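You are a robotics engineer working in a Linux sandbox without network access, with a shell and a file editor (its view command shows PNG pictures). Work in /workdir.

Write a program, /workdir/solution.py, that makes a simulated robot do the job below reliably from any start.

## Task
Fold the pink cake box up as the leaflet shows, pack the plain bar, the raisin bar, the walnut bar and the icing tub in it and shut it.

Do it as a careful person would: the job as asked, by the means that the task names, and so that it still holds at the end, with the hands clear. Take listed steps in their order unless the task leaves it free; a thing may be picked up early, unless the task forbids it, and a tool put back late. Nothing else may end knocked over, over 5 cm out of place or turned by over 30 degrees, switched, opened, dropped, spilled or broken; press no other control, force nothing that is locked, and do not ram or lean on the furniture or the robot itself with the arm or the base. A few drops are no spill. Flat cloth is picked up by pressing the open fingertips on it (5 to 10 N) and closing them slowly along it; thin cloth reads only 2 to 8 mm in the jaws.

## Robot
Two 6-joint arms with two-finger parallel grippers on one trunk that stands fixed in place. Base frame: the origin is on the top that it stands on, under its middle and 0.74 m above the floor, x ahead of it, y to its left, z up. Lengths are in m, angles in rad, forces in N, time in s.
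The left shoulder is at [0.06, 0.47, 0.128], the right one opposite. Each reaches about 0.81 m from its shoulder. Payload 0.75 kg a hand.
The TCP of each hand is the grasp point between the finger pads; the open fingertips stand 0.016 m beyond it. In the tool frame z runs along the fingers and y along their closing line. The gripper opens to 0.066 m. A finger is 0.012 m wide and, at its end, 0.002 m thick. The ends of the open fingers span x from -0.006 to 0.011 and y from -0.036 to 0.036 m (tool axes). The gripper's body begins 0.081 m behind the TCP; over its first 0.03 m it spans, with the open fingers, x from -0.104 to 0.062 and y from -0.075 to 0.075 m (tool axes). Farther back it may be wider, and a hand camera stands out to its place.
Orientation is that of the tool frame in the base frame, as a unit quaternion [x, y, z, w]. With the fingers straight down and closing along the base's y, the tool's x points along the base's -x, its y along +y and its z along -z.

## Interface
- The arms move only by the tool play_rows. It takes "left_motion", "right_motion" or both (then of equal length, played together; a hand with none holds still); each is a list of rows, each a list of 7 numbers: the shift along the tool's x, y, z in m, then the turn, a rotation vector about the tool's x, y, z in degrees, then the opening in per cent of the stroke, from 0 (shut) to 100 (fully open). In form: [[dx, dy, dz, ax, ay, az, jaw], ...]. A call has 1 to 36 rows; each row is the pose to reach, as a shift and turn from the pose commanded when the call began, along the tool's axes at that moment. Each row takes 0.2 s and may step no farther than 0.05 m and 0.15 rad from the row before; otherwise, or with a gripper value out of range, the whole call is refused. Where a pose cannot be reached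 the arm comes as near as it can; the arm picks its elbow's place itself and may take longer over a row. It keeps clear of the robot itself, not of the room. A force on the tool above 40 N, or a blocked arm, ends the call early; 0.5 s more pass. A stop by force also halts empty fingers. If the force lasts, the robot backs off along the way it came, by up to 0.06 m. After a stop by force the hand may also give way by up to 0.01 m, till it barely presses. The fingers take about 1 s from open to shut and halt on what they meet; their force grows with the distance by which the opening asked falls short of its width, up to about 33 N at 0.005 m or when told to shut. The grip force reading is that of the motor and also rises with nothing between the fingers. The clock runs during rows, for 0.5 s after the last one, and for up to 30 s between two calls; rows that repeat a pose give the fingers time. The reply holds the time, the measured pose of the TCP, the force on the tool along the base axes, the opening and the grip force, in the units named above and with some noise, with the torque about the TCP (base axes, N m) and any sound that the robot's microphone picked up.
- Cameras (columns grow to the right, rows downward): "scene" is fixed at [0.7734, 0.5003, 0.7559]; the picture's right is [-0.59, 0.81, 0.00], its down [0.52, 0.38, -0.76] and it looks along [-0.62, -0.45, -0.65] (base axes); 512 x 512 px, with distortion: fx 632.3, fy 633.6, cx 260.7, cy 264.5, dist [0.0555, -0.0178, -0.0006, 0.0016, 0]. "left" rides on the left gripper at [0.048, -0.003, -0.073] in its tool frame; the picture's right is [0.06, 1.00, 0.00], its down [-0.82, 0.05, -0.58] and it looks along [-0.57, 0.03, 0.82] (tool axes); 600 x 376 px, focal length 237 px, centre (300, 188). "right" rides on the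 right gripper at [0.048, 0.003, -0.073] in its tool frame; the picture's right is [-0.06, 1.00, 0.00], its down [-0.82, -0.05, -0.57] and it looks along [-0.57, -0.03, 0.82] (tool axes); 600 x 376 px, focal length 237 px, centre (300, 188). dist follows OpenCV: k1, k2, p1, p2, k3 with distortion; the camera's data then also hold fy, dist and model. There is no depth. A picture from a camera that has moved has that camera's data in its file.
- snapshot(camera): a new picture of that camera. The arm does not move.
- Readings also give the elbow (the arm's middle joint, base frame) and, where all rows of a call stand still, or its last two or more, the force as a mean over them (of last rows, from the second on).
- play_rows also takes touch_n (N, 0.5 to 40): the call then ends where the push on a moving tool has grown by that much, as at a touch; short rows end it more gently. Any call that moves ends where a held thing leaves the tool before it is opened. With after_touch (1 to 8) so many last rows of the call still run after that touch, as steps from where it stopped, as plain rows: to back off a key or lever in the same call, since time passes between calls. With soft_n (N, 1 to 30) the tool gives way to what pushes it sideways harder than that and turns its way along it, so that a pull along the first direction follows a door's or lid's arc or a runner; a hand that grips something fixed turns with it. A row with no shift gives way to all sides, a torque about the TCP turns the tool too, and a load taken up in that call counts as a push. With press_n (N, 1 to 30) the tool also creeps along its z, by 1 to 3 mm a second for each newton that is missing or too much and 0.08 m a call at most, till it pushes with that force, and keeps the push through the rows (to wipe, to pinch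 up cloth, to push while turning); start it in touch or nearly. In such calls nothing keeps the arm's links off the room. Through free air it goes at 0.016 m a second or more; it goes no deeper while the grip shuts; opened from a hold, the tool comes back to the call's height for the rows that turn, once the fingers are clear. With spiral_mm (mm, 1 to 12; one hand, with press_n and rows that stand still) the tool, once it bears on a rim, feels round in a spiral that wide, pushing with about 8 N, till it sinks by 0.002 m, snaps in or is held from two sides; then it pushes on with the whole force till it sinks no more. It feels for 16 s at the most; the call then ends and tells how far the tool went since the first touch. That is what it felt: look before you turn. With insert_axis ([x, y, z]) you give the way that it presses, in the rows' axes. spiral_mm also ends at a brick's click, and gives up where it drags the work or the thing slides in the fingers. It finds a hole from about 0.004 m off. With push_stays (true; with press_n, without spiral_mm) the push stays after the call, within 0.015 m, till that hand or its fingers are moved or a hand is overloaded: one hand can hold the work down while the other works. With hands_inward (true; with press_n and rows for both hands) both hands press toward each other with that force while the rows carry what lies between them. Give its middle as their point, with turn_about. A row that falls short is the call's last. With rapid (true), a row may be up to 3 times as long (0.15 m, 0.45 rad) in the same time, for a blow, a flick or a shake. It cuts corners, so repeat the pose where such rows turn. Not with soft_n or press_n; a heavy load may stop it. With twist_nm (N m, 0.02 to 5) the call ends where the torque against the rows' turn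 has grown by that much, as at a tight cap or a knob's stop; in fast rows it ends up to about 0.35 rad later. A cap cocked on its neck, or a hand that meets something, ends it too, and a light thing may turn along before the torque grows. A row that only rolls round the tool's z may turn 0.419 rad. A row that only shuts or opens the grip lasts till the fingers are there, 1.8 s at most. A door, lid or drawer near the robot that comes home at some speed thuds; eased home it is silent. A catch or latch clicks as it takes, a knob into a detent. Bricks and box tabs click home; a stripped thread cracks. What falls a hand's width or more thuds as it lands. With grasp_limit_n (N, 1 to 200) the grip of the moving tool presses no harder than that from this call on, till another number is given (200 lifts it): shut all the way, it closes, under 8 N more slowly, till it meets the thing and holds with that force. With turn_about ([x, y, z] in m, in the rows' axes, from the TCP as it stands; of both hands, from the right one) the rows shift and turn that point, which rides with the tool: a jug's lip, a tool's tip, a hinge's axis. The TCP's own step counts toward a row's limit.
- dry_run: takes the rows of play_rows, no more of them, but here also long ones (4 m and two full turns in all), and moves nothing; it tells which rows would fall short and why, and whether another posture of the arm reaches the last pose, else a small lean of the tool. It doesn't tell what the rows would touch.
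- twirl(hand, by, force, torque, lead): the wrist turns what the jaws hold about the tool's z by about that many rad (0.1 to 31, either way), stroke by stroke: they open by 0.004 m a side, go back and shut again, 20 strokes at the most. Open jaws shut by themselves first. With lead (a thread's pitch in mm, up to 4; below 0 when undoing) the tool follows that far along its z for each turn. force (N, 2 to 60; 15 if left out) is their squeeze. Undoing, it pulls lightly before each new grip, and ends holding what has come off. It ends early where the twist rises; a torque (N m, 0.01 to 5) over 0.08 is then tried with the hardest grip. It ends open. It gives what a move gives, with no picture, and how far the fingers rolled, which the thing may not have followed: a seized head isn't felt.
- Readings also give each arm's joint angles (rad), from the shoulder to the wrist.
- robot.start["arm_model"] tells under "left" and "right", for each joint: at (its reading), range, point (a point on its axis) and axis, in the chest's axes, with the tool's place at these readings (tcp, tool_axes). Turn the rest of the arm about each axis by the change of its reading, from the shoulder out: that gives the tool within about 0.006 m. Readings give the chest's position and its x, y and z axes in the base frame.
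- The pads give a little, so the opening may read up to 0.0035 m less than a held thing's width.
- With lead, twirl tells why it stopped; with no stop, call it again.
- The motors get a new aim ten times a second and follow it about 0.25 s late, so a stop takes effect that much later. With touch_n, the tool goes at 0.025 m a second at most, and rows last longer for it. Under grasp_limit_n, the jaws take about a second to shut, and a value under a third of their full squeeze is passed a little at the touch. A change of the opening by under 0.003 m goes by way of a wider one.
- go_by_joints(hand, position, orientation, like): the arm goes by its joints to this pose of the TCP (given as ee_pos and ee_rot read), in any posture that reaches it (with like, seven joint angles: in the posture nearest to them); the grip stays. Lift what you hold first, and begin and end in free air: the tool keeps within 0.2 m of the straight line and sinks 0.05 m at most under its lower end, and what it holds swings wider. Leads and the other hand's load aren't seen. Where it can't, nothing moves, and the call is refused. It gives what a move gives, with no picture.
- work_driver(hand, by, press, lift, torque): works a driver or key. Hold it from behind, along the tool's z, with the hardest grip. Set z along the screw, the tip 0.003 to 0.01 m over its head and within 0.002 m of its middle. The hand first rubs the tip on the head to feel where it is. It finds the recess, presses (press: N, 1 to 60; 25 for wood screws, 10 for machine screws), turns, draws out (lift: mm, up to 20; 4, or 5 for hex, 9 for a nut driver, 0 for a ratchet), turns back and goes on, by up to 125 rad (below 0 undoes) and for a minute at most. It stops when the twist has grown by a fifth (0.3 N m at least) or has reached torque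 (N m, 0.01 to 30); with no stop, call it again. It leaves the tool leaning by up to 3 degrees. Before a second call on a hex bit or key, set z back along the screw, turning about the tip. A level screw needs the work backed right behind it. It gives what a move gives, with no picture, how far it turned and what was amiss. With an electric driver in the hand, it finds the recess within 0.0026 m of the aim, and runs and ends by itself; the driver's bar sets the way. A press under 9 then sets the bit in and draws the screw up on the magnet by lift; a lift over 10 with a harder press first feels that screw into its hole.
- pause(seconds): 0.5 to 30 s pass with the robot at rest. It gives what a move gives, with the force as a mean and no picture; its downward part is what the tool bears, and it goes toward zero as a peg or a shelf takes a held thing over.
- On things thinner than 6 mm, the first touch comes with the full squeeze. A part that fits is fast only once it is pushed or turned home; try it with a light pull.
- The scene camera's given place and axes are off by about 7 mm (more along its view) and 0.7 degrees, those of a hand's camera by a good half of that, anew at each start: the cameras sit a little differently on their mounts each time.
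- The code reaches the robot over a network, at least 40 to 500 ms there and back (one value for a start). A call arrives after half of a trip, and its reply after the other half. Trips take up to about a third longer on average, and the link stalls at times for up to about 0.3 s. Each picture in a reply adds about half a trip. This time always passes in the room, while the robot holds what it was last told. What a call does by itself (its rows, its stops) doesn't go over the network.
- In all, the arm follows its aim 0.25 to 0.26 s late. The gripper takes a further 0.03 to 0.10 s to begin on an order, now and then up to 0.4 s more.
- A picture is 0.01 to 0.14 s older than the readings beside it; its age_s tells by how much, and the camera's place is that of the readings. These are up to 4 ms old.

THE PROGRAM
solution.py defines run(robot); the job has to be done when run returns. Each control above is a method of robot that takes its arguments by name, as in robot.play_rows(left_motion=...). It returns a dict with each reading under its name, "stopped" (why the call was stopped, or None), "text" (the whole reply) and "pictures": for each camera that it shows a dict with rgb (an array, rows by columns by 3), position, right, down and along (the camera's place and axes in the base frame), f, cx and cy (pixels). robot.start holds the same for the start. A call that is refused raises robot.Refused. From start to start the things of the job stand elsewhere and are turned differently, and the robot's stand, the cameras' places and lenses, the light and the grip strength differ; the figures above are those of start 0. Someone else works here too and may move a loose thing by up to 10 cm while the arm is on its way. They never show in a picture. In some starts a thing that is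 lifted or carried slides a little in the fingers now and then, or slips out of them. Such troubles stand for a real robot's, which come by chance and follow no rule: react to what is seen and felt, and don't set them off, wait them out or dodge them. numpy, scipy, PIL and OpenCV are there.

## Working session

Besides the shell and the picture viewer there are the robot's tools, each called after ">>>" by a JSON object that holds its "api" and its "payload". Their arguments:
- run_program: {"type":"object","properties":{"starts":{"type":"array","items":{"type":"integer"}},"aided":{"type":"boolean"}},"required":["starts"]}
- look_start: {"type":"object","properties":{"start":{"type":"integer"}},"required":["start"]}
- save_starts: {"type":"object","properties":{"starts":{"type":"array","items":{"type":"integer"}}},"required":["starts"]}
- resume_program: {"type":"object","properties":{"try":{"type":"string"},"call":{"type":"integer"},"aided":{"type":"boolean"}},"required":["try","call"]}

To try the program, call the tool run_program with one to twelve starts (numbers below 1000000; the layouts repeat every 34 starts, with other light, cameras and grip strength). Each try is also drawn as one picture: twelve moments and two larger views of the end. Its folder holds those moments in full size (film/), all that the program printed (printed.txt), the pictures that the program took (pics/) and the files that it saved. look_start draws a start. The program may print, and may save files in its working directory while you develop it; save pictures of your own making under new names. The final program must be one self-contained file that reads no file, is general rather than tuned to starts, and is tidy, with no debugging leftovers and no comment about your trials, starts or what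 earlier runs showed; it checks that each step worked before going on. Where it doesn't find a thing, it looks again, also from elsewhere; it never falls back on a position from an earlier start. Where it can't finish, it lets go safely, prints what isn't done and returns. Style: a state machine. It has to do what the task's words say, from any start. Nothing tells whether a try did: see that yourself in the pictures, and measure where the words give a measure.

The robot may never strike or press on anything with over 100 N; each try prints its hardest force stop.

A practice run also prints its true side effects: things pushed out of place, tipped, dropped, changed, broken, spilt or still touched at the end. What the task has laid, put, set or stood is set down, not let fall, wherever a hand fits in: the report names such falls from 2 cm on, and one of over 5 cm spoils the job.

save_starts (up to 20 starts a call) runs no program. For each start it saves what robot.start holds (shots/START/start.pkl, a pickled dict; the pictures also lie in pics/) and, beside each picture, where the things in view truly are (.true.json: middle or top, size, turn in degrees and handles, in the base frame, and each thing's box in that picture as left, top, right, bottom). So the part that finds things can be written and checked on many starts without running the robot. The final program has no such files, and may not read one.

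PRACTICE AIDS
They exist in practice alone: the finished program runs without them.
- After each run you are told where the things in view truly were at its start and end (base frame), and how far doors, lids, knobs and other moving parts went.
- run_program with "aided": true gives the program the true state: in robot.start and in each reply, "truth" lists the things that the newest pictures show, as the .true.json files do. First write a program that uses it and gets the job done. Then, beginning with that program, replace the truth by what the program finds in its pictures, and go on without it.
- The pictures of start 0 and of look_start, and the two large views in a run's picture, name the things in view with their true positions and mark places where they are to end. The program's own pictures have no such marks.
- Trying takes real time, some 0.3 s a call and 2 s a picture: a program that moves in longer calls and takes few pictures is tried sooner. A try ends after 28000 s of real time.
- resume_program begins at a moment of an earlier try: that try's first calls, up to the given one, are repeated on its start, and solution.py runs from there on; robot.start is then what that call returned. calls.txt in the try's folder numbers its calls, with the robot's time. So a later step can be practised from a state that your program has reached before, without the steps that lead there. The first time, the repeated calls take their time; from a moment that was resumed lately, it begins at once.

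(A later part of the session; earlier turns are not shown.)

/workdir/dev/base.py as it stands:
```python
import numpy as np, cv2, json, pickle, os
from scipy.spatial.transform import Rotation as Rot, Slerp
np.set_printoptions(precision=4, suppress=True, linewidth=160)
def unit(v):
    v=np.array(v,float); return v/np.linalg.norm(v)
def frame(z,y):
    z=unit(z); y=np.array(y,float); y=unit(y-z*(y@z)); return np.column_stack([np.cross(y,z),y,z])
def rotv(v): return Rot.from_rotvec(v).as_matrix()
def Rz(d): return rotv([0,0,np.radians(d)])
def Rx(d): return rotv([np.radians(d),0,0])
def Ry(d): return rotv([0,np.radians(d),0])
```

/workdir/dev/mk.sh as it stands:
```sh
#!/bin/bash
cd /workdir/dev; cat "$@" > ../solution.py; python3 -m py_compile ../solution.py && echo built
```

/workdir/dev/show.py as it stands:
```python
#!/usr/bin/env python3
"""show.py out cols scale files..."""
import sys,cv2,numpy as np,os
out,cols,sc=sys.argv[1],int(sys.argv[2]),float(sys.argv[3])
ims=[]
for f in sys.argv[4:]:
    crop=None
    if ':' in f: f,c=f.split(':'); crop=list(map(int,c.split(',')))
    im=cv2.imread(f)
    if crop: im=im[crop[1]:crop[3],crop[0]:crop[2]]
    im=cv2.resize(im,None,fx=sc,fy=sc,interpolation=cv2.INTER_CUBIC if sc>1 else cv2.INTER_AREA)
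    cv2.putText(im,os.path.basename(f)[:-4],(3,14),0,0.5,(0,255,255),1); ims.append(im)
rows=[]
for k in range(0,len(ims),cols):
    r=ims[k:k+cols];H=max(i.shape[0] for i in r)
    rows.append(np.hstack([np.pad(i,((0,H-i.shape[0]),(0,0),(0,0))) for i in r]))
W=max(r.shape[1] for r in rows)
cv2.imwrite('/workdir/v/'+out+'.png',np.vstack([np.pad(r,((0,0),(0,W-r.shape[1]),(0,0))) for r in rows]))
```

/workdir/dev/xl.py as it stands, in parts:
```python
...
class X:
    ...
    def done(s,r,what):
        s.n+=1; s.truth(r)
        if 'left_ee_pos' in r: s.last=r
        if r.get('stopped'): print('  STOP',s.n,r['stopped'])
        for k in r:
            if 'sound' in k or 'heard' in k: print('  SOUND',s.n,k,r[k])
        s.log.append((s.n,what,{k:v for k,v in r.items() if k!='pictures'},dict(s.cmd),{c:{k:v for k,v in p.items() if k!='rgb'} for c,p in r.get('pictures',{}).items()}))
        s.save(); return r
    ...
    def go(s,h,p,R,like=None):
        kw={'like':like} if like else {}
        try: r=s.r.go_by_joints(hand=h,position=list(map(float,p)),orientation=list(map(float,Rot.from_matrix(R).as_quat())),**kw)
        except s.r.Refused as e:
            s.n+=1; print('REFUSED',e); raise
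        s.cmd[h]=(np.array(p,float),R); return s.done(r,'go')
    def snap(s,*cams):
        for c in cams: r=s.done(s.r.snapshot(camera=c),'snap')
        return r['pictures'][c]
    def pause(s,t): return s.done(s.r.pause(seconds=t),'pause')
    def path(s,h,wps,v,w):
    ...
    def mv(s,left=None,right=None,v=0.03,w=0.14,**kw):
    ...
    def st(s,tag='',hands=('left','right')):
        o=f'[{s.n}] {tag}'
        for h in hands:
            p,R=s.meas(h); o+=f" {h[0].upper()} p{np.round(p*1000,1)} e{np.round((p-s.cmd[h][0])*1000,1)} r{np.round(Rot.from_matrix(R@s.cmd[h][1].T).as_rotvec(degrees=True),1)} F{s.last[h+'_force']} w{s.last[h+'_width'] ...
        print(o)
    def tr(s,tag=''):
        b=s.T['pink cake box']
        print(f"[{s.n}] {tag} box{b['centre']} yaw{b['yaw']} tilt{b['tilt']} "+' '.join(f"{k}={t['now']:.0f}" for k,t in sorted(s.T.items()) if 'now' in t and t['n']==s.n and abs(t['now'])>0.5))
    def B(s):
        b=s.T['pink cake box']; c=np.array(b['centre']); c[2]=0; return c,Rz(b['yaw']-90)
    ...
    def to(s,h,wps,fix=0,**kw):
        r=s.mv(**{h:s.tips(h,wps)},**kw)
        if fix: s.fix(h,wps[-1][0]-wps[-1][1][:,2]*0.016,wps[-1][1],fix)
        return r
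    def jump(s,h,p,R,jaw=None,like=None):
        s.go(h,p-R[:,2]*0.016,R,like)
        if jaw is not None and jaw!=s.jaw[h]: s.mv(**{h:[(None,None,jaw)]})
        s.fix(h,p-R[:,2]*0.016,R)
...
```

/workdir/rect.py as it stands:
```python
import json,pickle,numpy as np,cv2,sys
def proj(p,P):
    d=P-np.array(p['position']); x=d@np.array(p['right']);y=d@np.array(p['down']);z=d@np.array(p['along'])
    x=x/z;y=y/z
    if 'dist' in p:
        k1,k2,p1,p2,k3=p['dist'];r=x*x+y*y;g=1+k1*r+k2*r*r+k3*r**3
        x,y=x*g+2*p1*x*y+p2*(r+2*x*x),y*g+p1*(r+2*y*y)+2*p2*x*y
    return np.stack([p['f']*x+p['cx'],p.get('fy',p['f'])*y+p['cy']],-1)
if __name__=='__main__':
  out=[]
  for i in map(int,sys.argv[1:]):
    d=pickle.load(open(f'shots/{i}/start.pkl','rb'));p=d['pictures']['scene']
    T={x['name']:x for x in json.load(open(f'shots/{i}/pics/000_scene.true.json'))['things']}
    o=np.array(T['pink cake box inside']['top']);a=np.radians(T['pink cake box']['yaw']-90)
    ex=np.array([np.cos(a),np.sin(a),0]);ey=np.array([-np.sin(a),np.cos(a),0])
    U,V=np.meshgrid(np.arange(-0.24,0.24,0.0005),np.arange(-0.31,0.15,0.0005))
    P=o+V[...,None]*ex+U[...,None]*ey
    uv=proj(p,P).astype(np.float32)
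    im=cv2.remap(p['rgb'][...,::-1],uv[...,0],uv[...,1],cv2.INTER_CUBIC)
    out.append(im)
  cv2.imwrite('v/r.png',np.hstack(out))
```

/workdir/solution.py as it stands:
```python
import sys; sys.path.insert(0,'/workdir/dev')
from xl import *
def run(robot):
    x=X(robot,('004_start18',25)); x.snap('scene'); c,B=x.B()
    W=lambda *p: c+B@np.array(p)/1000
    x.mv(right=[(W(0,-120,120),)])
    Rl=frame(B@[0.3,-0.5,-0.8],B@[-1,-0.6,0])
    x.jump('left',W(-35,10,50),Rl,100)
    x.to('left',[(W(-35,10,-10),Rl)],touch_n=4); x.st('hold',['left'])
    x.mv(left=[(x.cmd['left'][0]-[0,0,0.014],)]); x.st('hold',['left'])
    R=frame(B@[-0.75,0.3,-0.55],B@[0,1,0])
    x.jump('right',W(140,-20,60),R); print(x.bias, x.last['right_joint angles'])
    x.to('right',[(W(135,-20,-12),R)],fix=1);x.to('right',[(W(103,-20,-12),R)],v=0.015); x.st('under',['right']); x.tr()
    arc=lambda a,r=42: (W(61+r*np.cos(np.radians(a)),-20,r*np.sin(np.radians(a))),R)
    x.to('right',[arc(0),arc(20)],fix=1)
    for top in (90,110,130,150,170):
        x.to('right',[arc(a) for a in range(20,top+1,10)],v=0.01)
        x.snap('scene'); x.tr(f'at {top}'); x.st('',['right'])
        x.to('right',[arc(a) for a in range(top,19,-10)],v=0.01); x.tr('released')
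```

```bash
cd /workdir/dev && cat > kin.py <<'E'
from base import *
LIM=np.array([[-3.054,3.054],[-1.815,1.2217],[0.035,3.107],[-3.054,3.054],[-1.833,2.199],[-3.054,3.054]])
SH={'left':np.array([0.06,0.47,0.128]),'right':np.array([0.06,-0.47,0.128])}
L1=np.hypot(0.3,0.06); A1=np.arctan2(0.06,0.3); L2=0.3; L3=0.1997
def rx(a): c,s=np.cos(a),np.sin(a); return np.array([[1,0,0],[0,c,-s],[0,s,c]])
def ry(a): c,s=np.cos(a),np.sin(a); return np.array([[c,0,s],[0,1,0],[-s,0,c]])
def rz(a): c,s=np.cos(a),np.sin(a); return np.array([[c,-s,0],[s,c,0],[0,0,1]])
TOOL=np.array([[0,0,1.],[0,1,0],[-1,0,0]])   # tool axes in the last link
def fk(h,q,full=False):
    s=-1 if h=='left' else 1
    R=rz(s*q[0])@ry(q[1]); e=SH[h]+R@[0.06,0,0.3]
    R=R@ry(q[2]-np.pi/2); w=e+R@[L2,0,0]; Rf=R@rx(s*q[3])
    Rw=Rf@ry(q[4]); R=Rw@rx(s*q[5])@TOOL; p=w+R[:,2]*L3
    return (p,R,e,w,Rf,Rw) if full else (p,R)
def ik(h,p,R,flip=False):
    s=-1 if h=='left' else 1
    w=p-R[:,2]*L3-SH[h]; yaw=np.arctan2(w[1],w[0]); r=np.hypot(w[0],w[1]); d=np.hypot(r,w[2])
    if d>L1+L2-1e-4: return None
    a=np.arccos((L1**2+d*d-L2**2)/(2*L1*d)); b=np.arccos((L1**2+L2**2-d*d)/(2*L1*L2))
    q1=np.arctan2(r,w[2])-a-A1; q2=np.pi-b+A1
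    M=(rz(yaw)@ry(q1+q2-np.pi/2)).T@R@TOOL.T
    q4=np.arccos(np.clip(M[0,0],-1,1)); g=-1 if flip else 1
    q3=np.arctan2(g*M[1,0],-g*M[2,0]); q5=np.arctan2(g*M[0,1],g*M[0,2])
    return np.array([s*yaw,q1,q2,s*q3,g*q4,s*q5])
def margin(q): return -1 if q is None else float(np.min(np.minimum(q-LIM[:,0],LIM[:,1]-q)))
if __name__=='__main__':
    for t in ['004_start18','006_start18']:
      for n,what,r,cmd,_ in pickle.load(open(f'/workdir/runs/{t}/log.pkl','rb'))[::6]:
        if 'left_ee_pos' not in r: continue
        for h in SH:
            q=np.delete(r[h+'_joint angles'],2); p,R=fk(h,q); Rm=Rot.from_quat(r[h+'_ee_rot']).as_matrix()
            qi=ik(h,np.array(r[h+'_ee_pos']),Rm)
            print(h,np.round((p-r[h+'_ee_pos'])*1000,1),np.round(Rot.from_matrix(R@Rm.T).as_rotvec(degrees=True),1),np.round(qi-q,3))
E
python3 kin.py | head -14
cat > e5.py <<'E'
import sys; sys.path.insert(0,'/workdir/dev')
from xl import *
def run(robot):
    x=X(robot)
    # left camera looks at the right gripper
    Rl=frame([0,-0.82,-0.57],[-1,0,0])@Rz(180)
    from kin import ik
    pl=np.array([0.27,0.10,0.25]); print(ik('left',pl,Rl),ik('left',pl,Rl@Rz(180)))
    Rl=frame([0,-1,-0.0],[1,0,0])
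    x.go('left',np.array([0.27,0.07,0.22]),Rl); x.mv(left=[(None,None,100)])
    for a,j in ((0,100),(90,100),(180,100),(180,0),(90,0),(0,0)):
        R=frame([0,0,-1],[-1,0,0])@Rz(a)
        try: x.go('right',np.array([0.27,-0.06,0.17]),R)
        except Exception: continue
        x.mv(right=[(None,None,j)]); x.snap('left'); x.st()
    x.snap('right')
E
./mk.sh e5.py
```

```text
left [ 0.3 -0.1 -0. ] [-0.1  0.  -0.1] [ 0.001 -0.001  0.001 -0.001  0.     0.002]
right [0.4 0.7 0.4] [ 0.  -0.2  0.1] [-0.001 -0.001  0.003  0.003 -0.    -0.001]
left [ 0.5 -0.1 -0.1] [-0.1  0.1  0. ] [ 0.002 -0.003  0.002 -0.002 -0.001  0.001]
right [-0.   0.3 -0.3] [-0.  -0.   0.1] [-0.001 -0.001  0.001  0.002 -0.    -0.001]
left [ 0.4 -0.1  0.6] [-0.1  0.   0. ] [ 0.002 -0.001  0.003 -0.002 -0.002  0.001]
right [ 0.5  0.3 -0.1] [-0.1 -0.  -0.1] [-0.    -0.001  0.002  0.006  0.001 -0.006]
left [ 0.1 -0.3  0.1] [-0.1  0.1 -0. ] [ 0.001 -0.002  0.002 -0.002 -0.002  0.001]
right [ 0.3  0.6 -0. ] [-0. -0.  0.] [-0.    -0.002  0.003  0.006 -0.001 -0.006]
left [ 0.4 -0.5  0.2] [-0.1  0.  -0. ] [ 0.001 -0.002  0.002 -0.002 -0.     0.001]
right [ 0.1  0.2 -0.3] [-0.1 -0.   0.1] [-0.001 -0.002  0.002  0.006 -0.001 -0.004]
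left [-0.3 -0.7  0.2] [-0.  -0.2 -0.2] [-0.001 -0.001  0.001  0.009  0.001 -0.007]
right [ 0.1  0.1 -0. ] [-0.   0.   0.2] [ 0.001 -0.001  0.002 -0.001 -0.002  0.003]
left [ 0.7 -0.6  0.2] [-0.1 -0.   0.1] [ 0.001 -0.001  0.002  0.009  0.    -0.01 ]
right [0.1 0.2 0.3] [0.1 0.1 0. ] [-0.    -0.001  0.003 -0.001 -0.002 -0.001]
built
```

>>> {"api": "run_program", "payload": {"starts": [18]}}

```text
start 18: the program ran to its end; ended at 22 s after 21 calls; force stops 0; side effects: none; picture: runs/007_start18/film.png
truly, at the start (base frame, m): pink cake box middle [0.25, -0.026, 0.001], turned 84.0 degrees; plain bar middle [0.277, 0.312, 0.02], turned 93.0 degrees; pink cake box inside top [0.246, -0.026, 0.002], turned 84.0 degrees; raisin bar middle [0.205, 0.324, 0.02], turned 85.0 degrees; walnut bar middle [0.133, 0.312, 0.02], turned 94.0 degrees; icing tub middle [0.064, 0.317, 0.021], turned 90.0 degrees; small cutting board middle [0.172, 0.317, 0.005], turned 90.0 degrees; pink cake box right inner wall middle [0.268, 0.158, 0.001], turned to 0.0 degrees (shut 90.0, open 0.0); pink cake box right wall top middle [0.265, 0.128, 0.001], turned to 0.0 degrees (shut 90.0, open 0.0); pink cake box left inner wall middle [0.231, -0.211, 0.001], turned to 0.0 degrees (shut 90.0, open 0.0); pink cake box left front ear middle [0.325, -0.155, 0.001], turned to -0.0 degrees (shut 90.0, open 0.0); pink cake box right outer wall middle [0.262, 0.097, 0.001], turned to 0.0 degrees (shut 90.0, open 0.0); pink cake box left wall top middle [0.234, -0.181, 0.001], turned to 0.0 degrees (shut 90.0, open 0.0); pink cake box right front ear middle [0.349, 0.085, 0.001], turned to -0.0 degrees (shut 90.0, open 0.0); pink cake box right back ear middle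 [0.174, 0.102, 0.001], turned to 0.0 degrees (shut 90.0, open 0.0); pink cake box left outer wall middle [0.237, -0.15, 0.001], turned to 0.0 degrees (shut 90.0, open 0.0)
truly, at the end (base frame, m): pink cake box middle [0.25, -0.026, 0.001], turned 84.0 degrees; plain bar middle [0.277, 0.312, 0.02], turned 93.0 degrees; pink cake box inside top [0.246, -0.026, 0.002], turned 84.0 degrees; raisin bar middle [0.205, 0.324, 0.02], turned 85.0 degrees; walnut bar middle [0.133, 0.312, 0.02], turned 94.0 degrees; icing tub middle [0.064, 0.317, 0.021], turned 90.0 degrees; pink cake box front wall middle [0.338, -0.035, 0.001], turned to 0.0 degrees (shut 90.0, open 0.0); pink cake box left outer wall middle [0.237, -0.15, 0.001], turned to 0.0 degrees (shut 90.0, open 0.0); pink cake box back wall middle [0.161, -0.017, 0.001], turned to -0.0 degrees (shut 90.0, open 0.0); pink cake box left front ear middle [0.325, -0.155, 0.001], turned to -0.0 degrees (shut 90.0, open 0.0); pink cake box left wall top middle [0.234, -0.181, 0.001], turned to 0.0 degrees (shut 90.0, open 0.0); pink cake box left back ear middle [0.15, -0.137, 0.001], turned to 0.0 degrees (shut 90.0, open 0.0); pink cake box right outer wall middle [0.262, 0.097, 0.001], turned to 0.0 degrees (shut 90.0, open 0.0); pink cake box right wall top middle [0.265, 0.128, 0.001], turned to 0.0 degrees (shut 90.0, open 0.0); pink cake box left inner wall middle [0.231, -0.211, 0.001], turned to 0.0 degrees (shut 90.0, open 0.0); pink cake box right front ear middle [0.349, 0.085, 0.001], turned to -0.0 degrees (shut 90.0, open 0.0)
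truly, parts that move: pink cake box right inner wall turns from 90 (shut) to 0 (open) degrees: 0 at the start, 0 to 0 on the way, 0 at the end; pink cake box right wall top turns from 90 (shut) to 0 (open) degrees: 0 at the start, 0 to 0 on the way, 0 at the end; pink cake box left inner wall turns from 90 (shut) to 0 (open) degrees: 0 at the start, 0 to 0 on the way, 0 at the end; pink cake box left front ear turns from 90 (shut) to 0 (open) degrees: -0 at the start, -0 to -0 on the way, -0 at the end; pink cake box right outer wall turns from 90 (shut) to 0 (open) degrees: 0 at the start, 0 to 0 on the way, 0 at the end; pink cake box left wall top turns from 90 (shut) to 0 (open) degrees: 0 at the start, 0 to 0 on the way, 0 at the end; pink cake box right front ear turns from 90 (shut) to 0 (open) degrees: -0 at the start, -0 to -0 on the way, -0 at the end; pink cake box right back ear turns from 90 (shut) to 0 (open) degrees: 0 at the start, 0 to 0 on the way, 0 at the end
[ 0.7758 -0.1894  1.9955  0.948   0.8062 -1.2939] [ 0.7758 -0.1894  1.9955  0.948   0.8062  1.8477]
[5]  L p[270.6  70.5 215.3] e[ 0.6  0.5 -4.7] r[ 0.8  0.1 -0. ] F[1.2, 0.3, 0.8] w66.2 R p[268.2 -62.4 163. ] e[-1.8 -2.4 -7. ] r[-0.8  0.3 -0.2] F[-2.7, -4.7, -0.4] w66.0
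[8]  L p[270.5  70.4 214.9] e[ 0.5  0.4 -5.1] r[ 0.8  0.1 -0. ] F[0.8, 0.8, 1.0] w66.2 R p[268.1 -61.9 162.8] e[-1.9 -1.9 -7.2] r[-1.   0.6  0.6] F[-2.6, -3.2, -0.1] w66.0
[11]  L p[270.4  70.4 214.6] e[ 0.4  0.4 -5.4] r[ 0.9  0.2 -0.1] F[0.2, -0.2, 0.9] w66.2 R p[268.6 -61.5 162.8] e[-1.4 -1.5 -7.2] r[-0.9  0.6  0.4] F[-0.2, -1.3, 0.5] w66.0
[14]  L p[270.2  70.7 214.2] e[ 0.2  0.7 -5.8] r[0.9 0.2 0. ] F[-0.4, -0.5, 0.3] w66.2 R p[269.1 -61.6 162.7] e[-0.9 -1.6 -7.3] r[-1.   0.5 -0. ] F[-1.2, -1.0, -1.0] w0.0
[17]  L p[270.2  70.7 214. ] e[ 0.2  0.7 -6. ] r[0.9 0.2 0. ] F[0.6, -0.3, -0.1] w66.2 R p[269.1 -61.4 162.7] e[-0.9 -1.4 -7.3] r[-0.9  0.3  0.1] F[-0.4, -0.7, 1.0] w0.0
[20]  L p[270.1  70.7 213.8] e[ 0.1  0.7 -6.2] r[0.9 0.2 0. ] F[-0.8, 0.2, -0.2] w66.2 R p[269.1 -61.2 162.5] e[-0.9 -1.2 -7.5] r[-0.8  0.5 -0.3] F[-1.2, -0.1, -0.7] w0.0
```

```bash
cd /workdir; P=runs/007_start18/pics; dev/show.py a 2 1.3 $P/005_left.png $P/008_left.png $P/011_left.png $P/014_left.png $P/017_left.png $P/021_right.png
```

```text
[ WARN:0@0.018] global loadsave.cpp:275 findDecoder imread_('runs/007_start18/pics/005_left.png'): can't open/read file: check file path/integrity
Traceback (most recent call last):
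  File "/workdir/dev/show.py", line 11, in <module>
    im=cv2.resize(im,None,fx=sc,fy=sc,interpolation=cv2.INTER_CUBIC if sc>1 else cv2.INTER_AREA)
cv2.error: OpenCV(4.12.0) /io/opencv/modules/imgproc/src/resize.cpp:4208: error: (-215:Assertion failed) !ssize.empty() in function 'resize'
```

View /workdir/v/a.png

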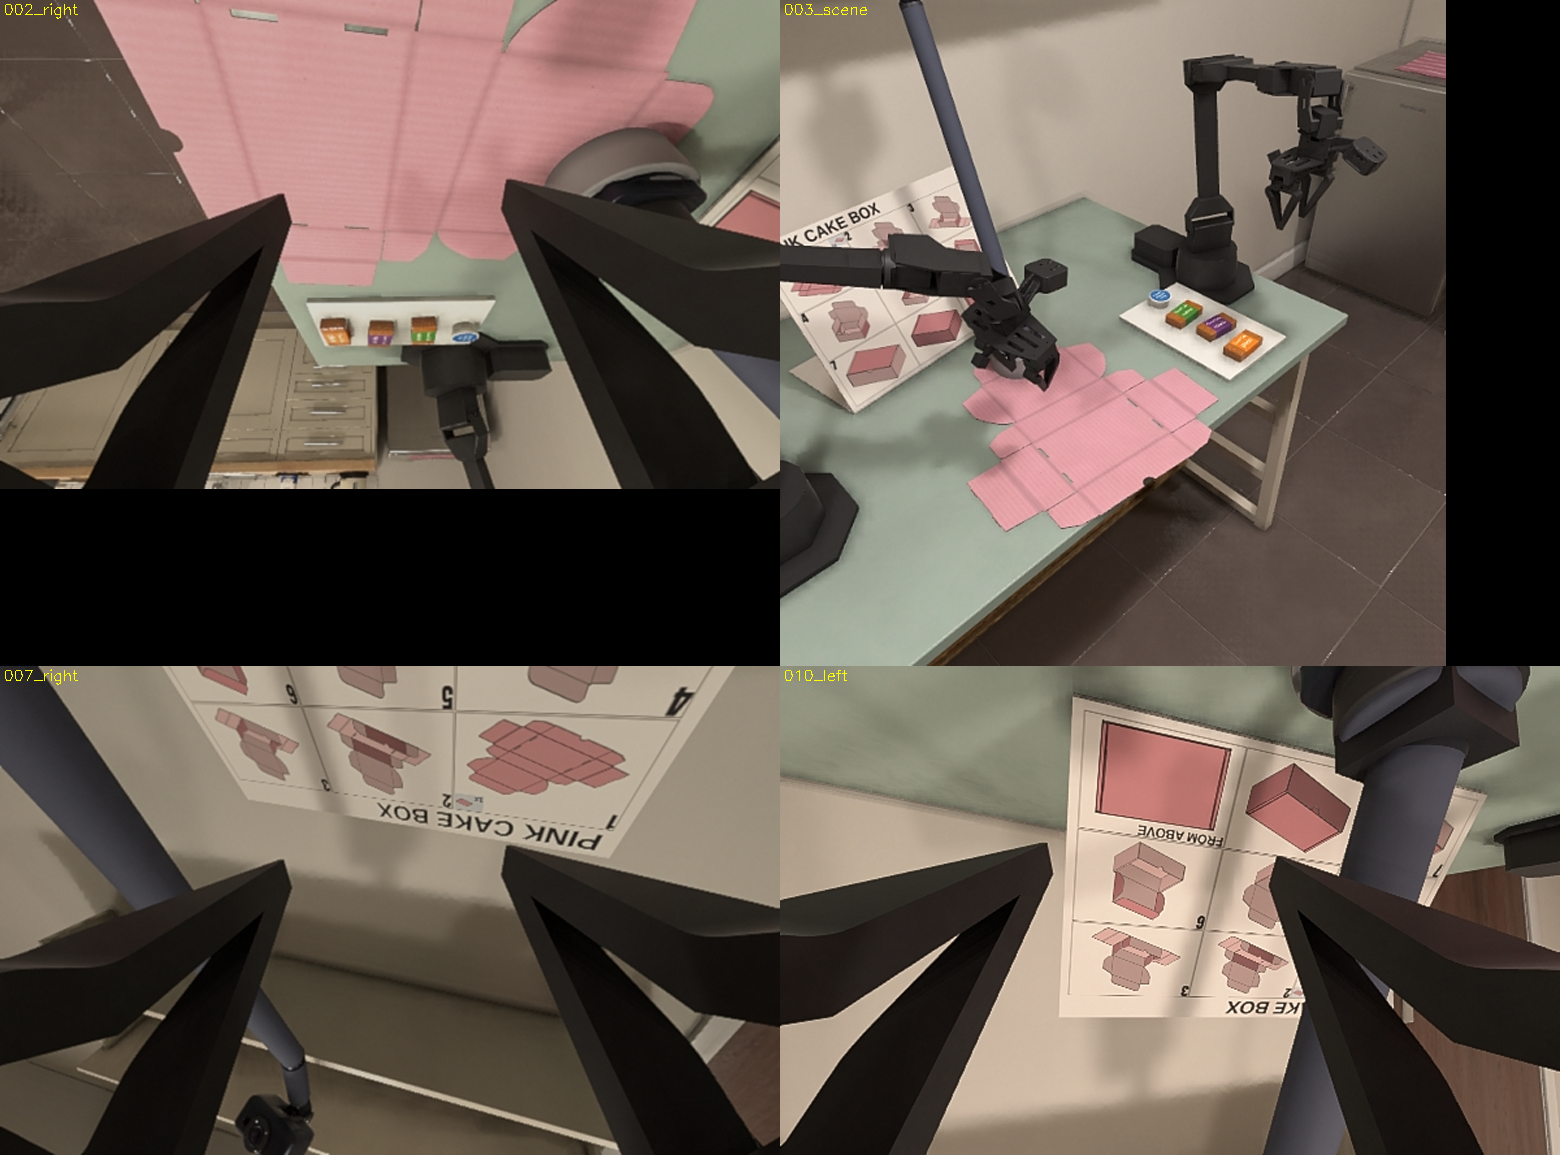

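```bash
cd /workdir; P=runs/007_start18/pics; ls $P | grep png | tr '\n' ' '; cat runs/007_start18/calls.txt | tr '\n' ';'; rm v/a.png; dev/show.py a 2 1.1 $(ls $P/*_left.png | tail -n +2)
```

```text
000_left.png 000_right.png 000_scene.png 006_left.png 009_left.png 013_left.png 016_left.png 020_left.png 023_left.png 024_right.png 1 3.2 s go_by_joints;2 4.1 s play_rows;3 6.2 s go_by_joints;4 7.0 s play_rows;5 7.1 s snapshot;6 9.1 s go_by_joints;7 10.0 s play_rows;8 10.1 s snapshot;9 12.1 s go_by_joints;10 12.9 s play_rows;11 13.1 s snapshot;12 13.9 s go_by_joints;13 15.7 s play_rows;14 15.9 s snapshot;15 17.9 s go_by_joints;16 18.8 s play_rows;17 18.9 s snapshot;18 20.9 s go_by_joints;19 21.8 s play_rows;20 21.9 s snapshot;21 22.1 s snapshot;
```

View /workdir/v/a.png

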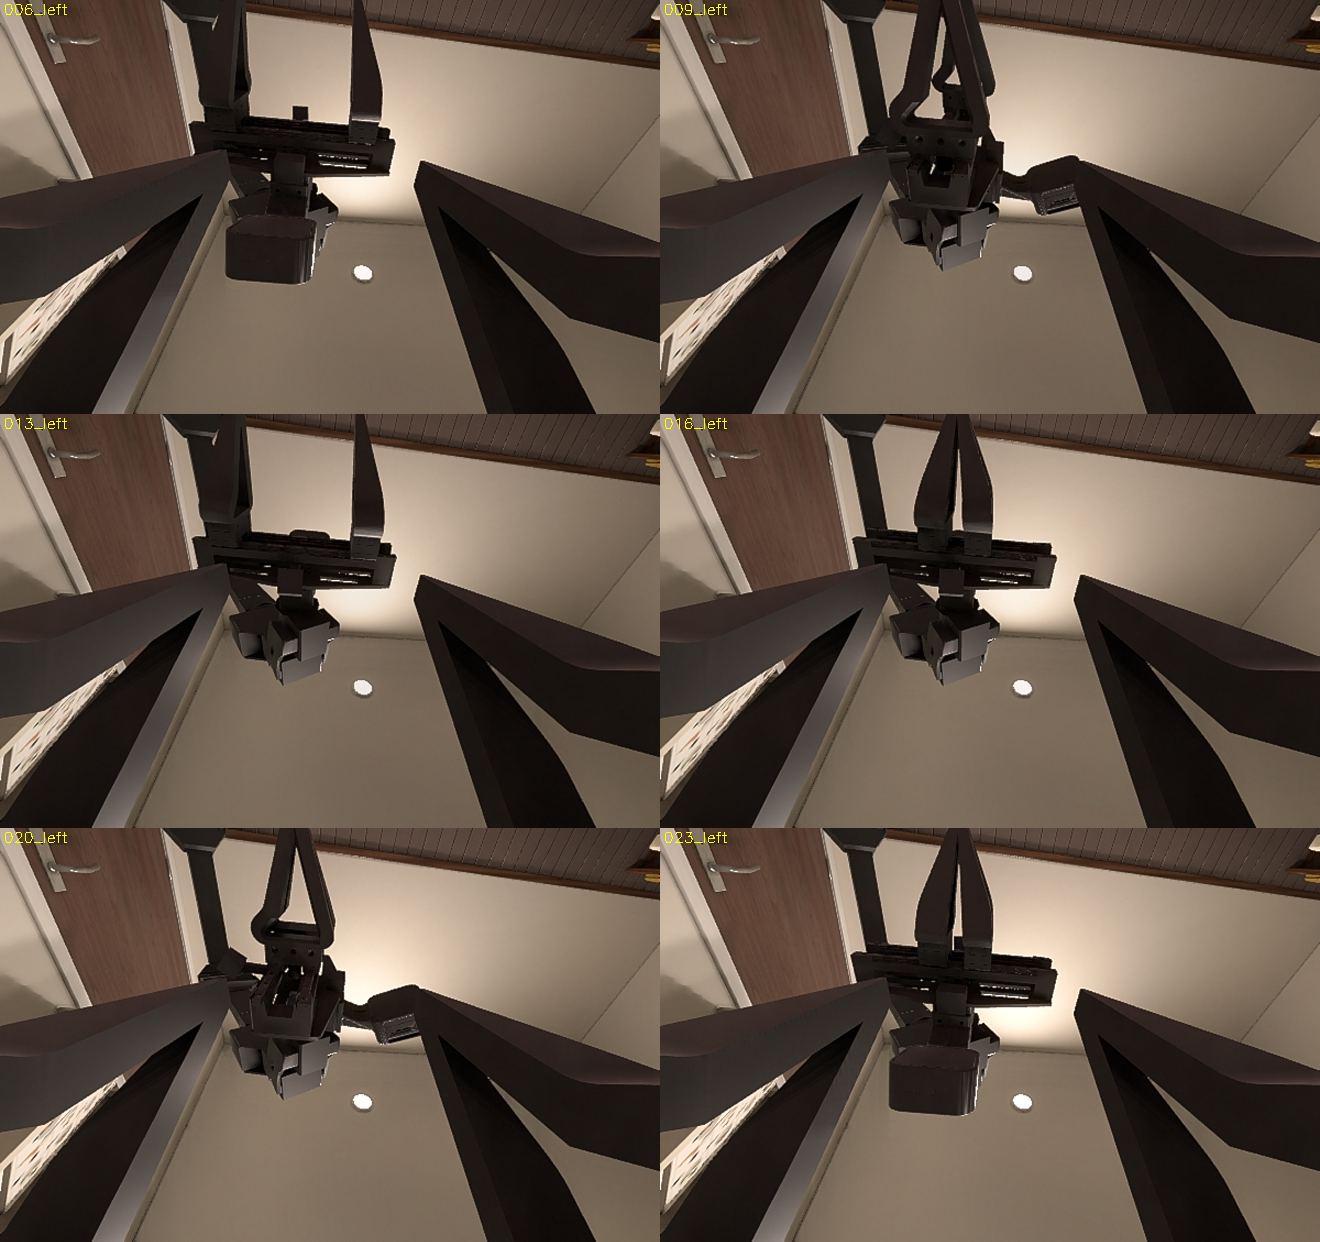

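```bash
cd /workdir/dev && python3 - <<'E'
s=open('xl.py').read()
s=s.replace("""        for c in cams: r=s.done(s.r.snapshot(camera=c),'snap')
""","""        for c in cams:
            r=s.done(s.r.snapshot(camera=c),'snap'); cv2.imwrite(f'{s.n:03d}_{c}.png',r['pictures'][c]['rgb'][...,::-1])
""")
open('xl.py','w').write(s)
E
cat > e5.py <<'E'
import sys; sys.path.insert(0,'/workdir/dev')
from xl import *
def run(robot):
    x=X(robot)
    Rl=frame([0,-0.9,-0.44],[1,0,0])
    x.go('left',np.array([0.27,0.05,0.09]),Rl)
    for a,j in ((0,0),(90,0),(180,100),(180,0)):
        R=frame([0,0,-1],[-1,0,0])@Rz(a)
        x.go('right',np.array([0.27,-0.06,0.06]),R)
        x.mv(right=[(None,None,j)]); x.snap('left')
    x.snap('right')
E
./mk.sh e5.py
```

```text
built
```

>>> {"api": "run_program", "payload": {"starts": [18], "aided": true}}

```text
start 18: the program ran to its end; ended at 17 s after 14 calls; force stops 0; side effects: none; picture: runs/008_start18/film.png
truly, at the start (base frame, m): pink cake box middle [0.25, -0.026, 0.001], turned 84.0 degrees; plain bar middle [0.277, 0.312, 0.02], turned 93.0 degrees; pink cake box inside top [0.246, -0.026, 0.002], turned 84.0 degrees; raisin bar middle [0.205, 0.324, 0.02], turned 85.0 degrees; walnut bar middle [0.133, 0.312, 0.02], turned 94.0 degrees; icing tub middle [0.064, 0.317, 0.021], turned 90.0 degrees; small cutting board middle [0.172, 0.317, 0.005], turned 90.0 degrees; pink cake box right inner wall middle [0.268, 0.158, 0.001], turned to 0.0 degrees (shut 90.0, open 0.0); pink cake box right wall top middle [0.265, 0.128, 0.001], turned to 0.0 degrees (shut 90.0, open 0.0); pink cake box left inner wall middle [0.231, -0.211, 0.001], turned to 0.0 degrees (shut 90.0, open 0.0); pink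 cake box left front ear middle [0.325, -0.155, 0.001], turned to -0.0 degrees (shut 90.0, open 0.0); pink cake box right outer wall middle [0.262, 0.097, 0.001], turned to 0.0 degrees (shut 90.0, open 0.0); pink cake box left wall top middle [0.234, -0.181, 0.001], turned to 0.0 degrees (shut 90.0, open 0.0); pink cake box right front ear middle [0.349, 0.085, 0.001], turned to -0.0 degrees (shut 90.0, open 0.0); pink cake box right back ear middle [0.174, 0.102, 0.001], turned to 0.0 degrees (shut 90.0, open 0.0); pink cake box left outer wall middle [0.237, -0.15, 0.001], turned to 0.0 degrees (shut 90.0, open 0.0)
truly, at the end (base frame, m): pink cake box middle [0.25, -0.026, 0.001], turned 84.0 degrees; plain bar middle [0.277, 0.312, 0.02], turned 93.0 degrees; pink cake box inside top [0.246, -0.026, 0.002], turned 84.0 degrees; raisin bar middle [0.205, 0.324, 0.02], turned 85.0 degrees; walnut bar middle [0.133, 0.312, 0.02], turned 94.0 degrees; icing tub middle [0.064, 0.317, 0.021], turned 90.0 degrees; pink cake box front wall middle [0.338, -0.035, 0.001], turned to 0.0 degrees (shut 90.0, open 0.0); pink cake box right outer wall middle [0.262, 0.097, 0.001], turned to 0.0 degrees (shut 90.0, open 0.0); pink cake box left outer wall middle [0.237, -0.15, 0.001], turned to 0.0 degrees (shut 90.0, open 0.0); pink cake box right wall top middle [0.265, 0.128, 0.001], turned to 0.0 degrees (shut 90.0, open 0.0); pink cake box right front ear middle [0.349, 0.085, 0.001], turned to -0.0 degrees (shut 90.0, open 0.0); pink cake box left front ear middle [0.325, -0.155, 0.001], turned to -0.0 degrees (shut 90.0, open 0.0); pink cake box back wall middle [0.161, -0.017, 0.001], turned to -0.0 degrees (shut 90.0, open 0.0); pink cake box right inner wall middle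 [0.268, 0.158, 0.001], turned to 0.0 degrees (shut 90.0, open 0.0); pink cake box left wall top middle [0.234, -0.181, 0.001], turned to 0.0 degrees (shut 90.0, open 0.0); pink cake box right back ear middle [0.174, 0.102, 0.001], turned to 0.0 degrees (shut 90.0, open 0.0)
truly, parts that move: pink cake box right inner wall turns from 90 (shut) to 0 (open) degrees: 0 at the start, 0 to 0 on the way, 0 at the end; pink cake box right wall top turns from 90 (shut) to 0 (open) degrees: 0 at the start, 0 to 0 on the way, 0 at the end; pink cake box left inner wall turns from 90 (shut) to 0 (open) degrees: 0 at the start, 0 to 0 on the way, 0 at the end; pink cake box left front ear turns from 90 (shut) to 0 (open) degrees: -0 at the start, -0 to -0 on the way, -0 at the end; pink cake box right outer wall turns from 90 (shut) to 0 (open) degrees: 0 at the start, 0 to 0 on the way, 0 at the end; pink cake box left wall top turns from 90 (shut) to 0 (open) degrees: 0 at the start, 0 to 0 on the way, 0 at the end; pink cake box right front ear turns from 90 (shut) to 0 (open) degrees: -0 at the start, -0 to -0 on the way, -0 at the end; pink cake box right back ear turns from 90 (shut) to 0 (open) degrees: 0 at the start, 0 to 0 on the way, 0 at the end
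```

```bash
cd /workdir; cat > dev/prof.py <<'E'
import sys; sys.path.insert(0,'/workdir/dev'); sys.path.insert(0,'/workdir')
from base import *
from rect import proj
d='/workdir/runs/008_start18/'
L=pickle.load(open(d+'log.pkl','rb')); out=[]
for n,what,r,cmd,pics in L:
    if 'left_ee_pos' in r: last=r
    if 'left' in pics:
        p=np.array(last['right_ee_pos']);R=Rot.from_quat(last['right_ee_rot']).as_matrix()
        im=cv2.imread(d+f'{n:03d}_left.png'); im=(255*(im/255.)**0.6).astype(np.uint8)
        ax=R[:,0] if abs(R[0,0])>0.7 else R[:,1]; print(n,ax)
        U,V=np.meshgrid(np.arange(-0.09,0.09,0.0004),np.arange(-0.14,0.04,0.0004))
        uv=proj(pics['left'],p+U[...,None]*ax+V[...,None]*R[:,2]).astype(np.float32)
        o=cv2.remap(im,uv[...,0],uv[...,1],cv2.INTER_CUBIC)
        for k in range(0,450,25):
            o[k,::3]=(0,255,0);o[::3,k]=(0,255,0)
        o[350,:]=(0,0,255);o[:,225]=(0,0,255)
        out.append(o)
cv2.imwrite('/workdir/v/a.png',np.vstack([np.hstack(out[:2]),np.hstack(out[2:])]))
E
python3 dev/prof.py
```

```text
4 [-1.     -0.0013  0.0085]
7 [-1.      0.0001  0.006 ]
10 [ 1.     -0.0029 -0.007 ]
13 [ 1.     -0.0029 -0.007 ]
```

View /workdir/v/a.png

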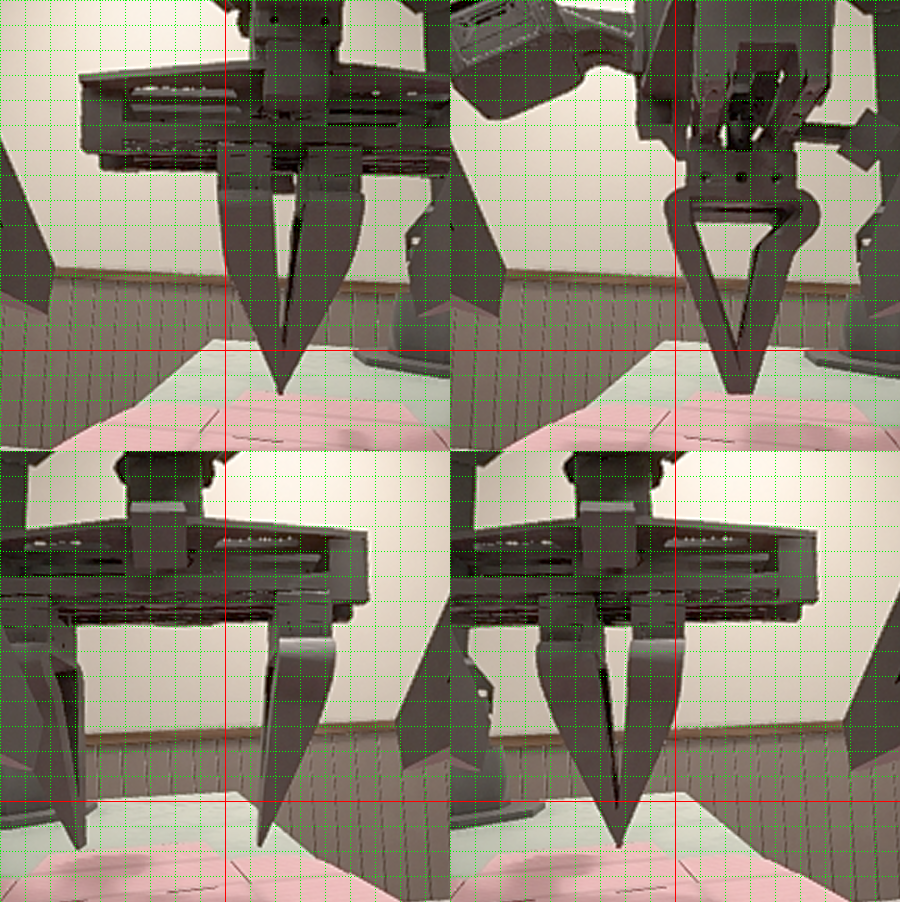

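```bash
cd /workdir/dev && cat > e6.py <<'E'
import sys; sys.path.insert(0,'/workdir/dev')
from xl import *
from kin import ik,margin
def run(robot):
    x=X(robot,('006_start18',55)); x.snap('scene'); c,B=x.B()
    W=lambda *p: c+B@np.array(p)/1000
    x.mv(right=[(x.cmd['right'][0]+[0.04,0,0.09],)])
    R=frame(B@[-0.45,0.6,-0.65],B@[1,0.7,0])
    print(ik('right',W(140,-20,10),R))
    x.jump('right',W(135,-30,60),R)
    x.to('right',[(W(135,-30,10),R)],fix=1);x.to('right',[(W(105,-30,12),R)],v=0.015); x.st('under',['right']); x.tr()
    arc=lambda a,r=36: (W(61+r*np.cos(np.radians(a)),-30,r*np.sin(np.radians(a))),R)
    x.to('right',[arc(20)],fix=1)
    for top in (100,120,140,160,175):
        x.to('right',[arc(a) for a in range(20,top+1,5)][::-2][::-1],v=0.01)
        x.snap('scene'); x.tr(f'at {top}'); x.st('',['right'])
        x.to('right',[arc(a) for a in range(top,19,-10)],v=0.01); x.tr('released')
E
./mk.sh e6.py
```

```text
built
```

>>> {"api": "resume_program", "payload": {"try": "006_start18", "call": 55, "aided": true}}

```text
start 18: the program ran to its end; ended at 120 s after 25 calls; force stops 0; side effects: cake box is still touched; picture: runs/009_start18/film.png
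truly, at the start (base frame, m): pink cake box middle [0.25, -0.026, 0.001], turned 84.0 degrees; plain bar middle [0.277, 0.312, 0.02], turned 93.0 degrees; pink cake box inside top [0.246, -0.026, 0.002], turned 84.0 degrees; raisin bar middle [0.205, 0.324, 0.02], turned 85.0 degrees; walnut bar middle [0.133, 0.312, 0.02], turned 94.0 degrees; icing tub middle [0.064, 0.317, 0.021], turned 90.0 degrees; small cutting board middle [0.172, 0.317, 0.005], turned 90.0 degrees; pink cake box right inner wall middle [0.268, 0.158, 0.001], turned to 0.0 degrees (shut 90.0, open 0.0); pink cake box right wall top middle [0.265, 0.128, 0.001], turned to 0.0 degrees (shut 90.0, open 0.0); pink cake box left inner wall middle [0.231, -0.211, 0.001], turned to 0.0 degrees (shut 90.0, open 0.0); pink cake box left front ear middle [0.325, -0.155, 0.001], turned to -0.0 degrees (shut 90.0, open 0.0); pink cake box right outer wall middle [0.262, 0.097, 0.001], turned to 0.0 degrees (shut 90.0, open 0.0); pink cake box left wall top middle [0.234, -0.181, 0.001], turned to 0.0 degrees (shut 90.0, open 0.0); pink cake box right front ear middle [0.349, 0.085, 0.001], turned to -0.0 degrees (shut 90.0, open 0.0); pink cake box right back ear middle [0.174, 0.102, 0.001], turned to 0.0 degrees (shut 90.0, open 0.0); pink cake box left outer wall middle [0.237, -0.15, 0.001], turned to 0.0 degrees (shut 90.0, open 0.0)
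truly, at the end (base frame, m): pink cake box middle [0.263, -0.021, 0.001], turned 82.0 degrees; plain bar middle [0.277, 0.312, 0.02], turned 93.0 degrees; pink cake box inside top [0.259, -0.02, 0.002], turned 82.0 degrees; raisin bar middle [0.205, 0.324, 0.02], turned 85.0 degrees; walnut bar middle [0.133, 0.312, 0.02], turned 94.0 degrees; icing tub middle [0.064, 0.317, 0.021], turned 90.0 degrees; pink cake box back wall middle [0.175, -0.008, 0.001], turned to 0.0 degrees (shut 90.0, open 0.0); pink cake box front wall middle [0.33, -0.03, 0.028], turned to 76.7 degrees (shut 90.0, open 0.0); pink cake box left front ear middle [0.313, -0.15, 0.027], turned to -1.3 degrees (shut 90.0, open 0.0); pink cake box right back ear middle [0.194, 0.111, 0.001], turned to 0.0 degrees (shut 90.0, open 0.0); pink cake box right outer wall middle [0.281, 0.102, 0.001], turned to 0.0 degrees (shut 90.0, open 0.0); pink cake box lid middle [0.087, 0.005, 0.001], turned to -0.0 degrees (shut 90.0, open 0.0); pink cake box left back ear middle [0.159, -0.127, 0.001], turned to 0.4 degrees (shut 90.0, open 0.0); pink cake box left outer wall middle [0.245, -0.144, 0.001], turned to 0.0 degrees (shut 90.0, open 0.0); pink cake box right wall top middle [0.286, 0.133, 0.001], turned to -0.0 degrees (shut 90.0, open 0.0); pink cake box right front ear middle [0.348, 0.089, 0.027], turned to -1.3 degrees (shut 90.0, open 0.0)
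truly, parts that move: pink cake box right inner wall turns from 90 (shut) to 0 (open) degrees: 0 at the start, 0 to 0 on the way, 0 at the end; pink cake box right wall top turns from 90 (shut) to 0 (open) degrees: 0 at the start, 0 to 0 on the way, -0 at the end; pink cake box left inner wall turns from 90 (shut) to 0 (open) degrees: 0 at the start, 0 to 0 on the way, -0 at the end; pink cake box left front ear turns from 90 (shut) to 0 (open) degrees: -0 at the start, -1.3 to -0 on the way, -1.3 at the end; pink cake box right outer wall turns from 90 (shut) to 0 (open) degrees: 0 at the start, 0 to 0.1 on the way, 0 at the end; pink cake box left wall top turns from 90 (shut) to 0 (open) degrees: 0 at the start, 0 to 0 on the way, -0 at the end; pink cake box right front ear turns from 90 (shut) to 0 (open) degrees: -0 at the start, -1.3 to 0.1 on the way, -1.3 at the end; pink cake box right back ear turns from 90 (shut) to 0 (open) degrees: 0 at the start, 0 to 0 on the way, 0 at the end
[0.5948 0.7462 1.414  0.9786 1.1361 1.1713]
[63] under R p[368.  -77.8   9. ] e[ -2.4  -3.4 -17.1] r[-1.4  1.6  0.3] F[3.4, 2.0, -1.4] w0.1
[63]  box[0.263, -0.021, 0.001] yaw82.0 tilt0 Lfear=-1 Rfear=-1 fwall=73
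[67] at 100 box[0.263, -0.021, 0.001] yaw82.0 tilt0 Lfear=-1 Rfear=-1 fwall=93
[67]  R p[322.4 -69.3  47.7] e[  1.   -4.5 -14.2] r[-1.3  1.3 -0.2] F[3.5, 2.0, -1.9] w0.1
[68] released box[0.263, -0.021, 0.001] yaw82.0 tilt0 Lfear=-1 Rfear=-1 fwall=73
[70] at 120 box[0.263, -0.021, 0.001] yaw82.0 tilt0 Lfear=-1 Rfear=-1 fwall=106
[70]  R p[311.6 -66.7  44.8] e[  1.8  -3.6 -12.8] r[-1.2  1.2 -0.2] F[3.9, 2.3, -1.2] w0.1
[71] released box[0.263, -0.021, 0.001] yaw82.0 tilt0 Lfear=-1 Rfear=-1 fwall=73
[73] at 140 box[0.263, -0.021, 0.001] yaw82.0 tilt0 Lfear=-1 Rfear=-1 fwall=119
[73]  R p[303.5 -65.4  38.4] e[  3.2  -3.6 -11.1] r[-1.1  1.  -0.5] F[4.2, 2.2, -0.5] w0.1
[74] released box[0.263, -0.021, 0.001] yaw82.0 tilt0 Lfear=-1 Rfear=-1 fwall=73
[76] at 160 box[0.263, -0.021, 0.001] yaw82.0 tilt0 Lfear=-1 Rfear=-1 fwall=129
[76]  R p[300.5 -64.8  34.2] e[ 6.4 -3.9 -4.5] r[-0.4  0.4 -0.7] F[3.4, 1.5, 2.1] w0.1
[77] released box[0.263, -0.021, 0.001] yaw82.0 tilt0 Lfear=-1 Rfear=-1 fwall=73
[79] at 175 box[0.263, -0.021, 0.001] yaw82.0 tilt0 Lfear=-1 Rfear=-1 fwall=137
[79]  R p[298.3 -63.4  30.3] e[ 6.2 -2.8  0.8] r[ 0.   0.1 -0.5] F[1.3, -1.0, 4.1] w0.1
[80] released box[0.263, -0.021, 0.001] yaw82.0 tilt0 Lfear=-1 Rfear=-1 fwall=77
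```

```bash
cd /workdir; P=runs/009_start18; ls $P $P/film | tr '\n' ' '; dev/show.py a 3 2 $P/067_scene.png:180,180,440,420 $P/076_scene.png:180,180,440,420 $P/079_scene.png:180,180,440,420
```

```text
runs/009_start18: 056_scene.png 067_scene.png 070_scene.png 073_scene.png 076_scene.png 079_scene.png calls.txt film film.png log.pkl pics printed.txt solution.py state.pkl  runs/009_start18/film: 00_24s.png 01_35s.png 02_47s.png 03_58s.png 04_72s.png 05_82s.png 06_89s.png 07_95s.png 08_101s.png 09_108s.png 10_116s.png 11_120s.png 
```

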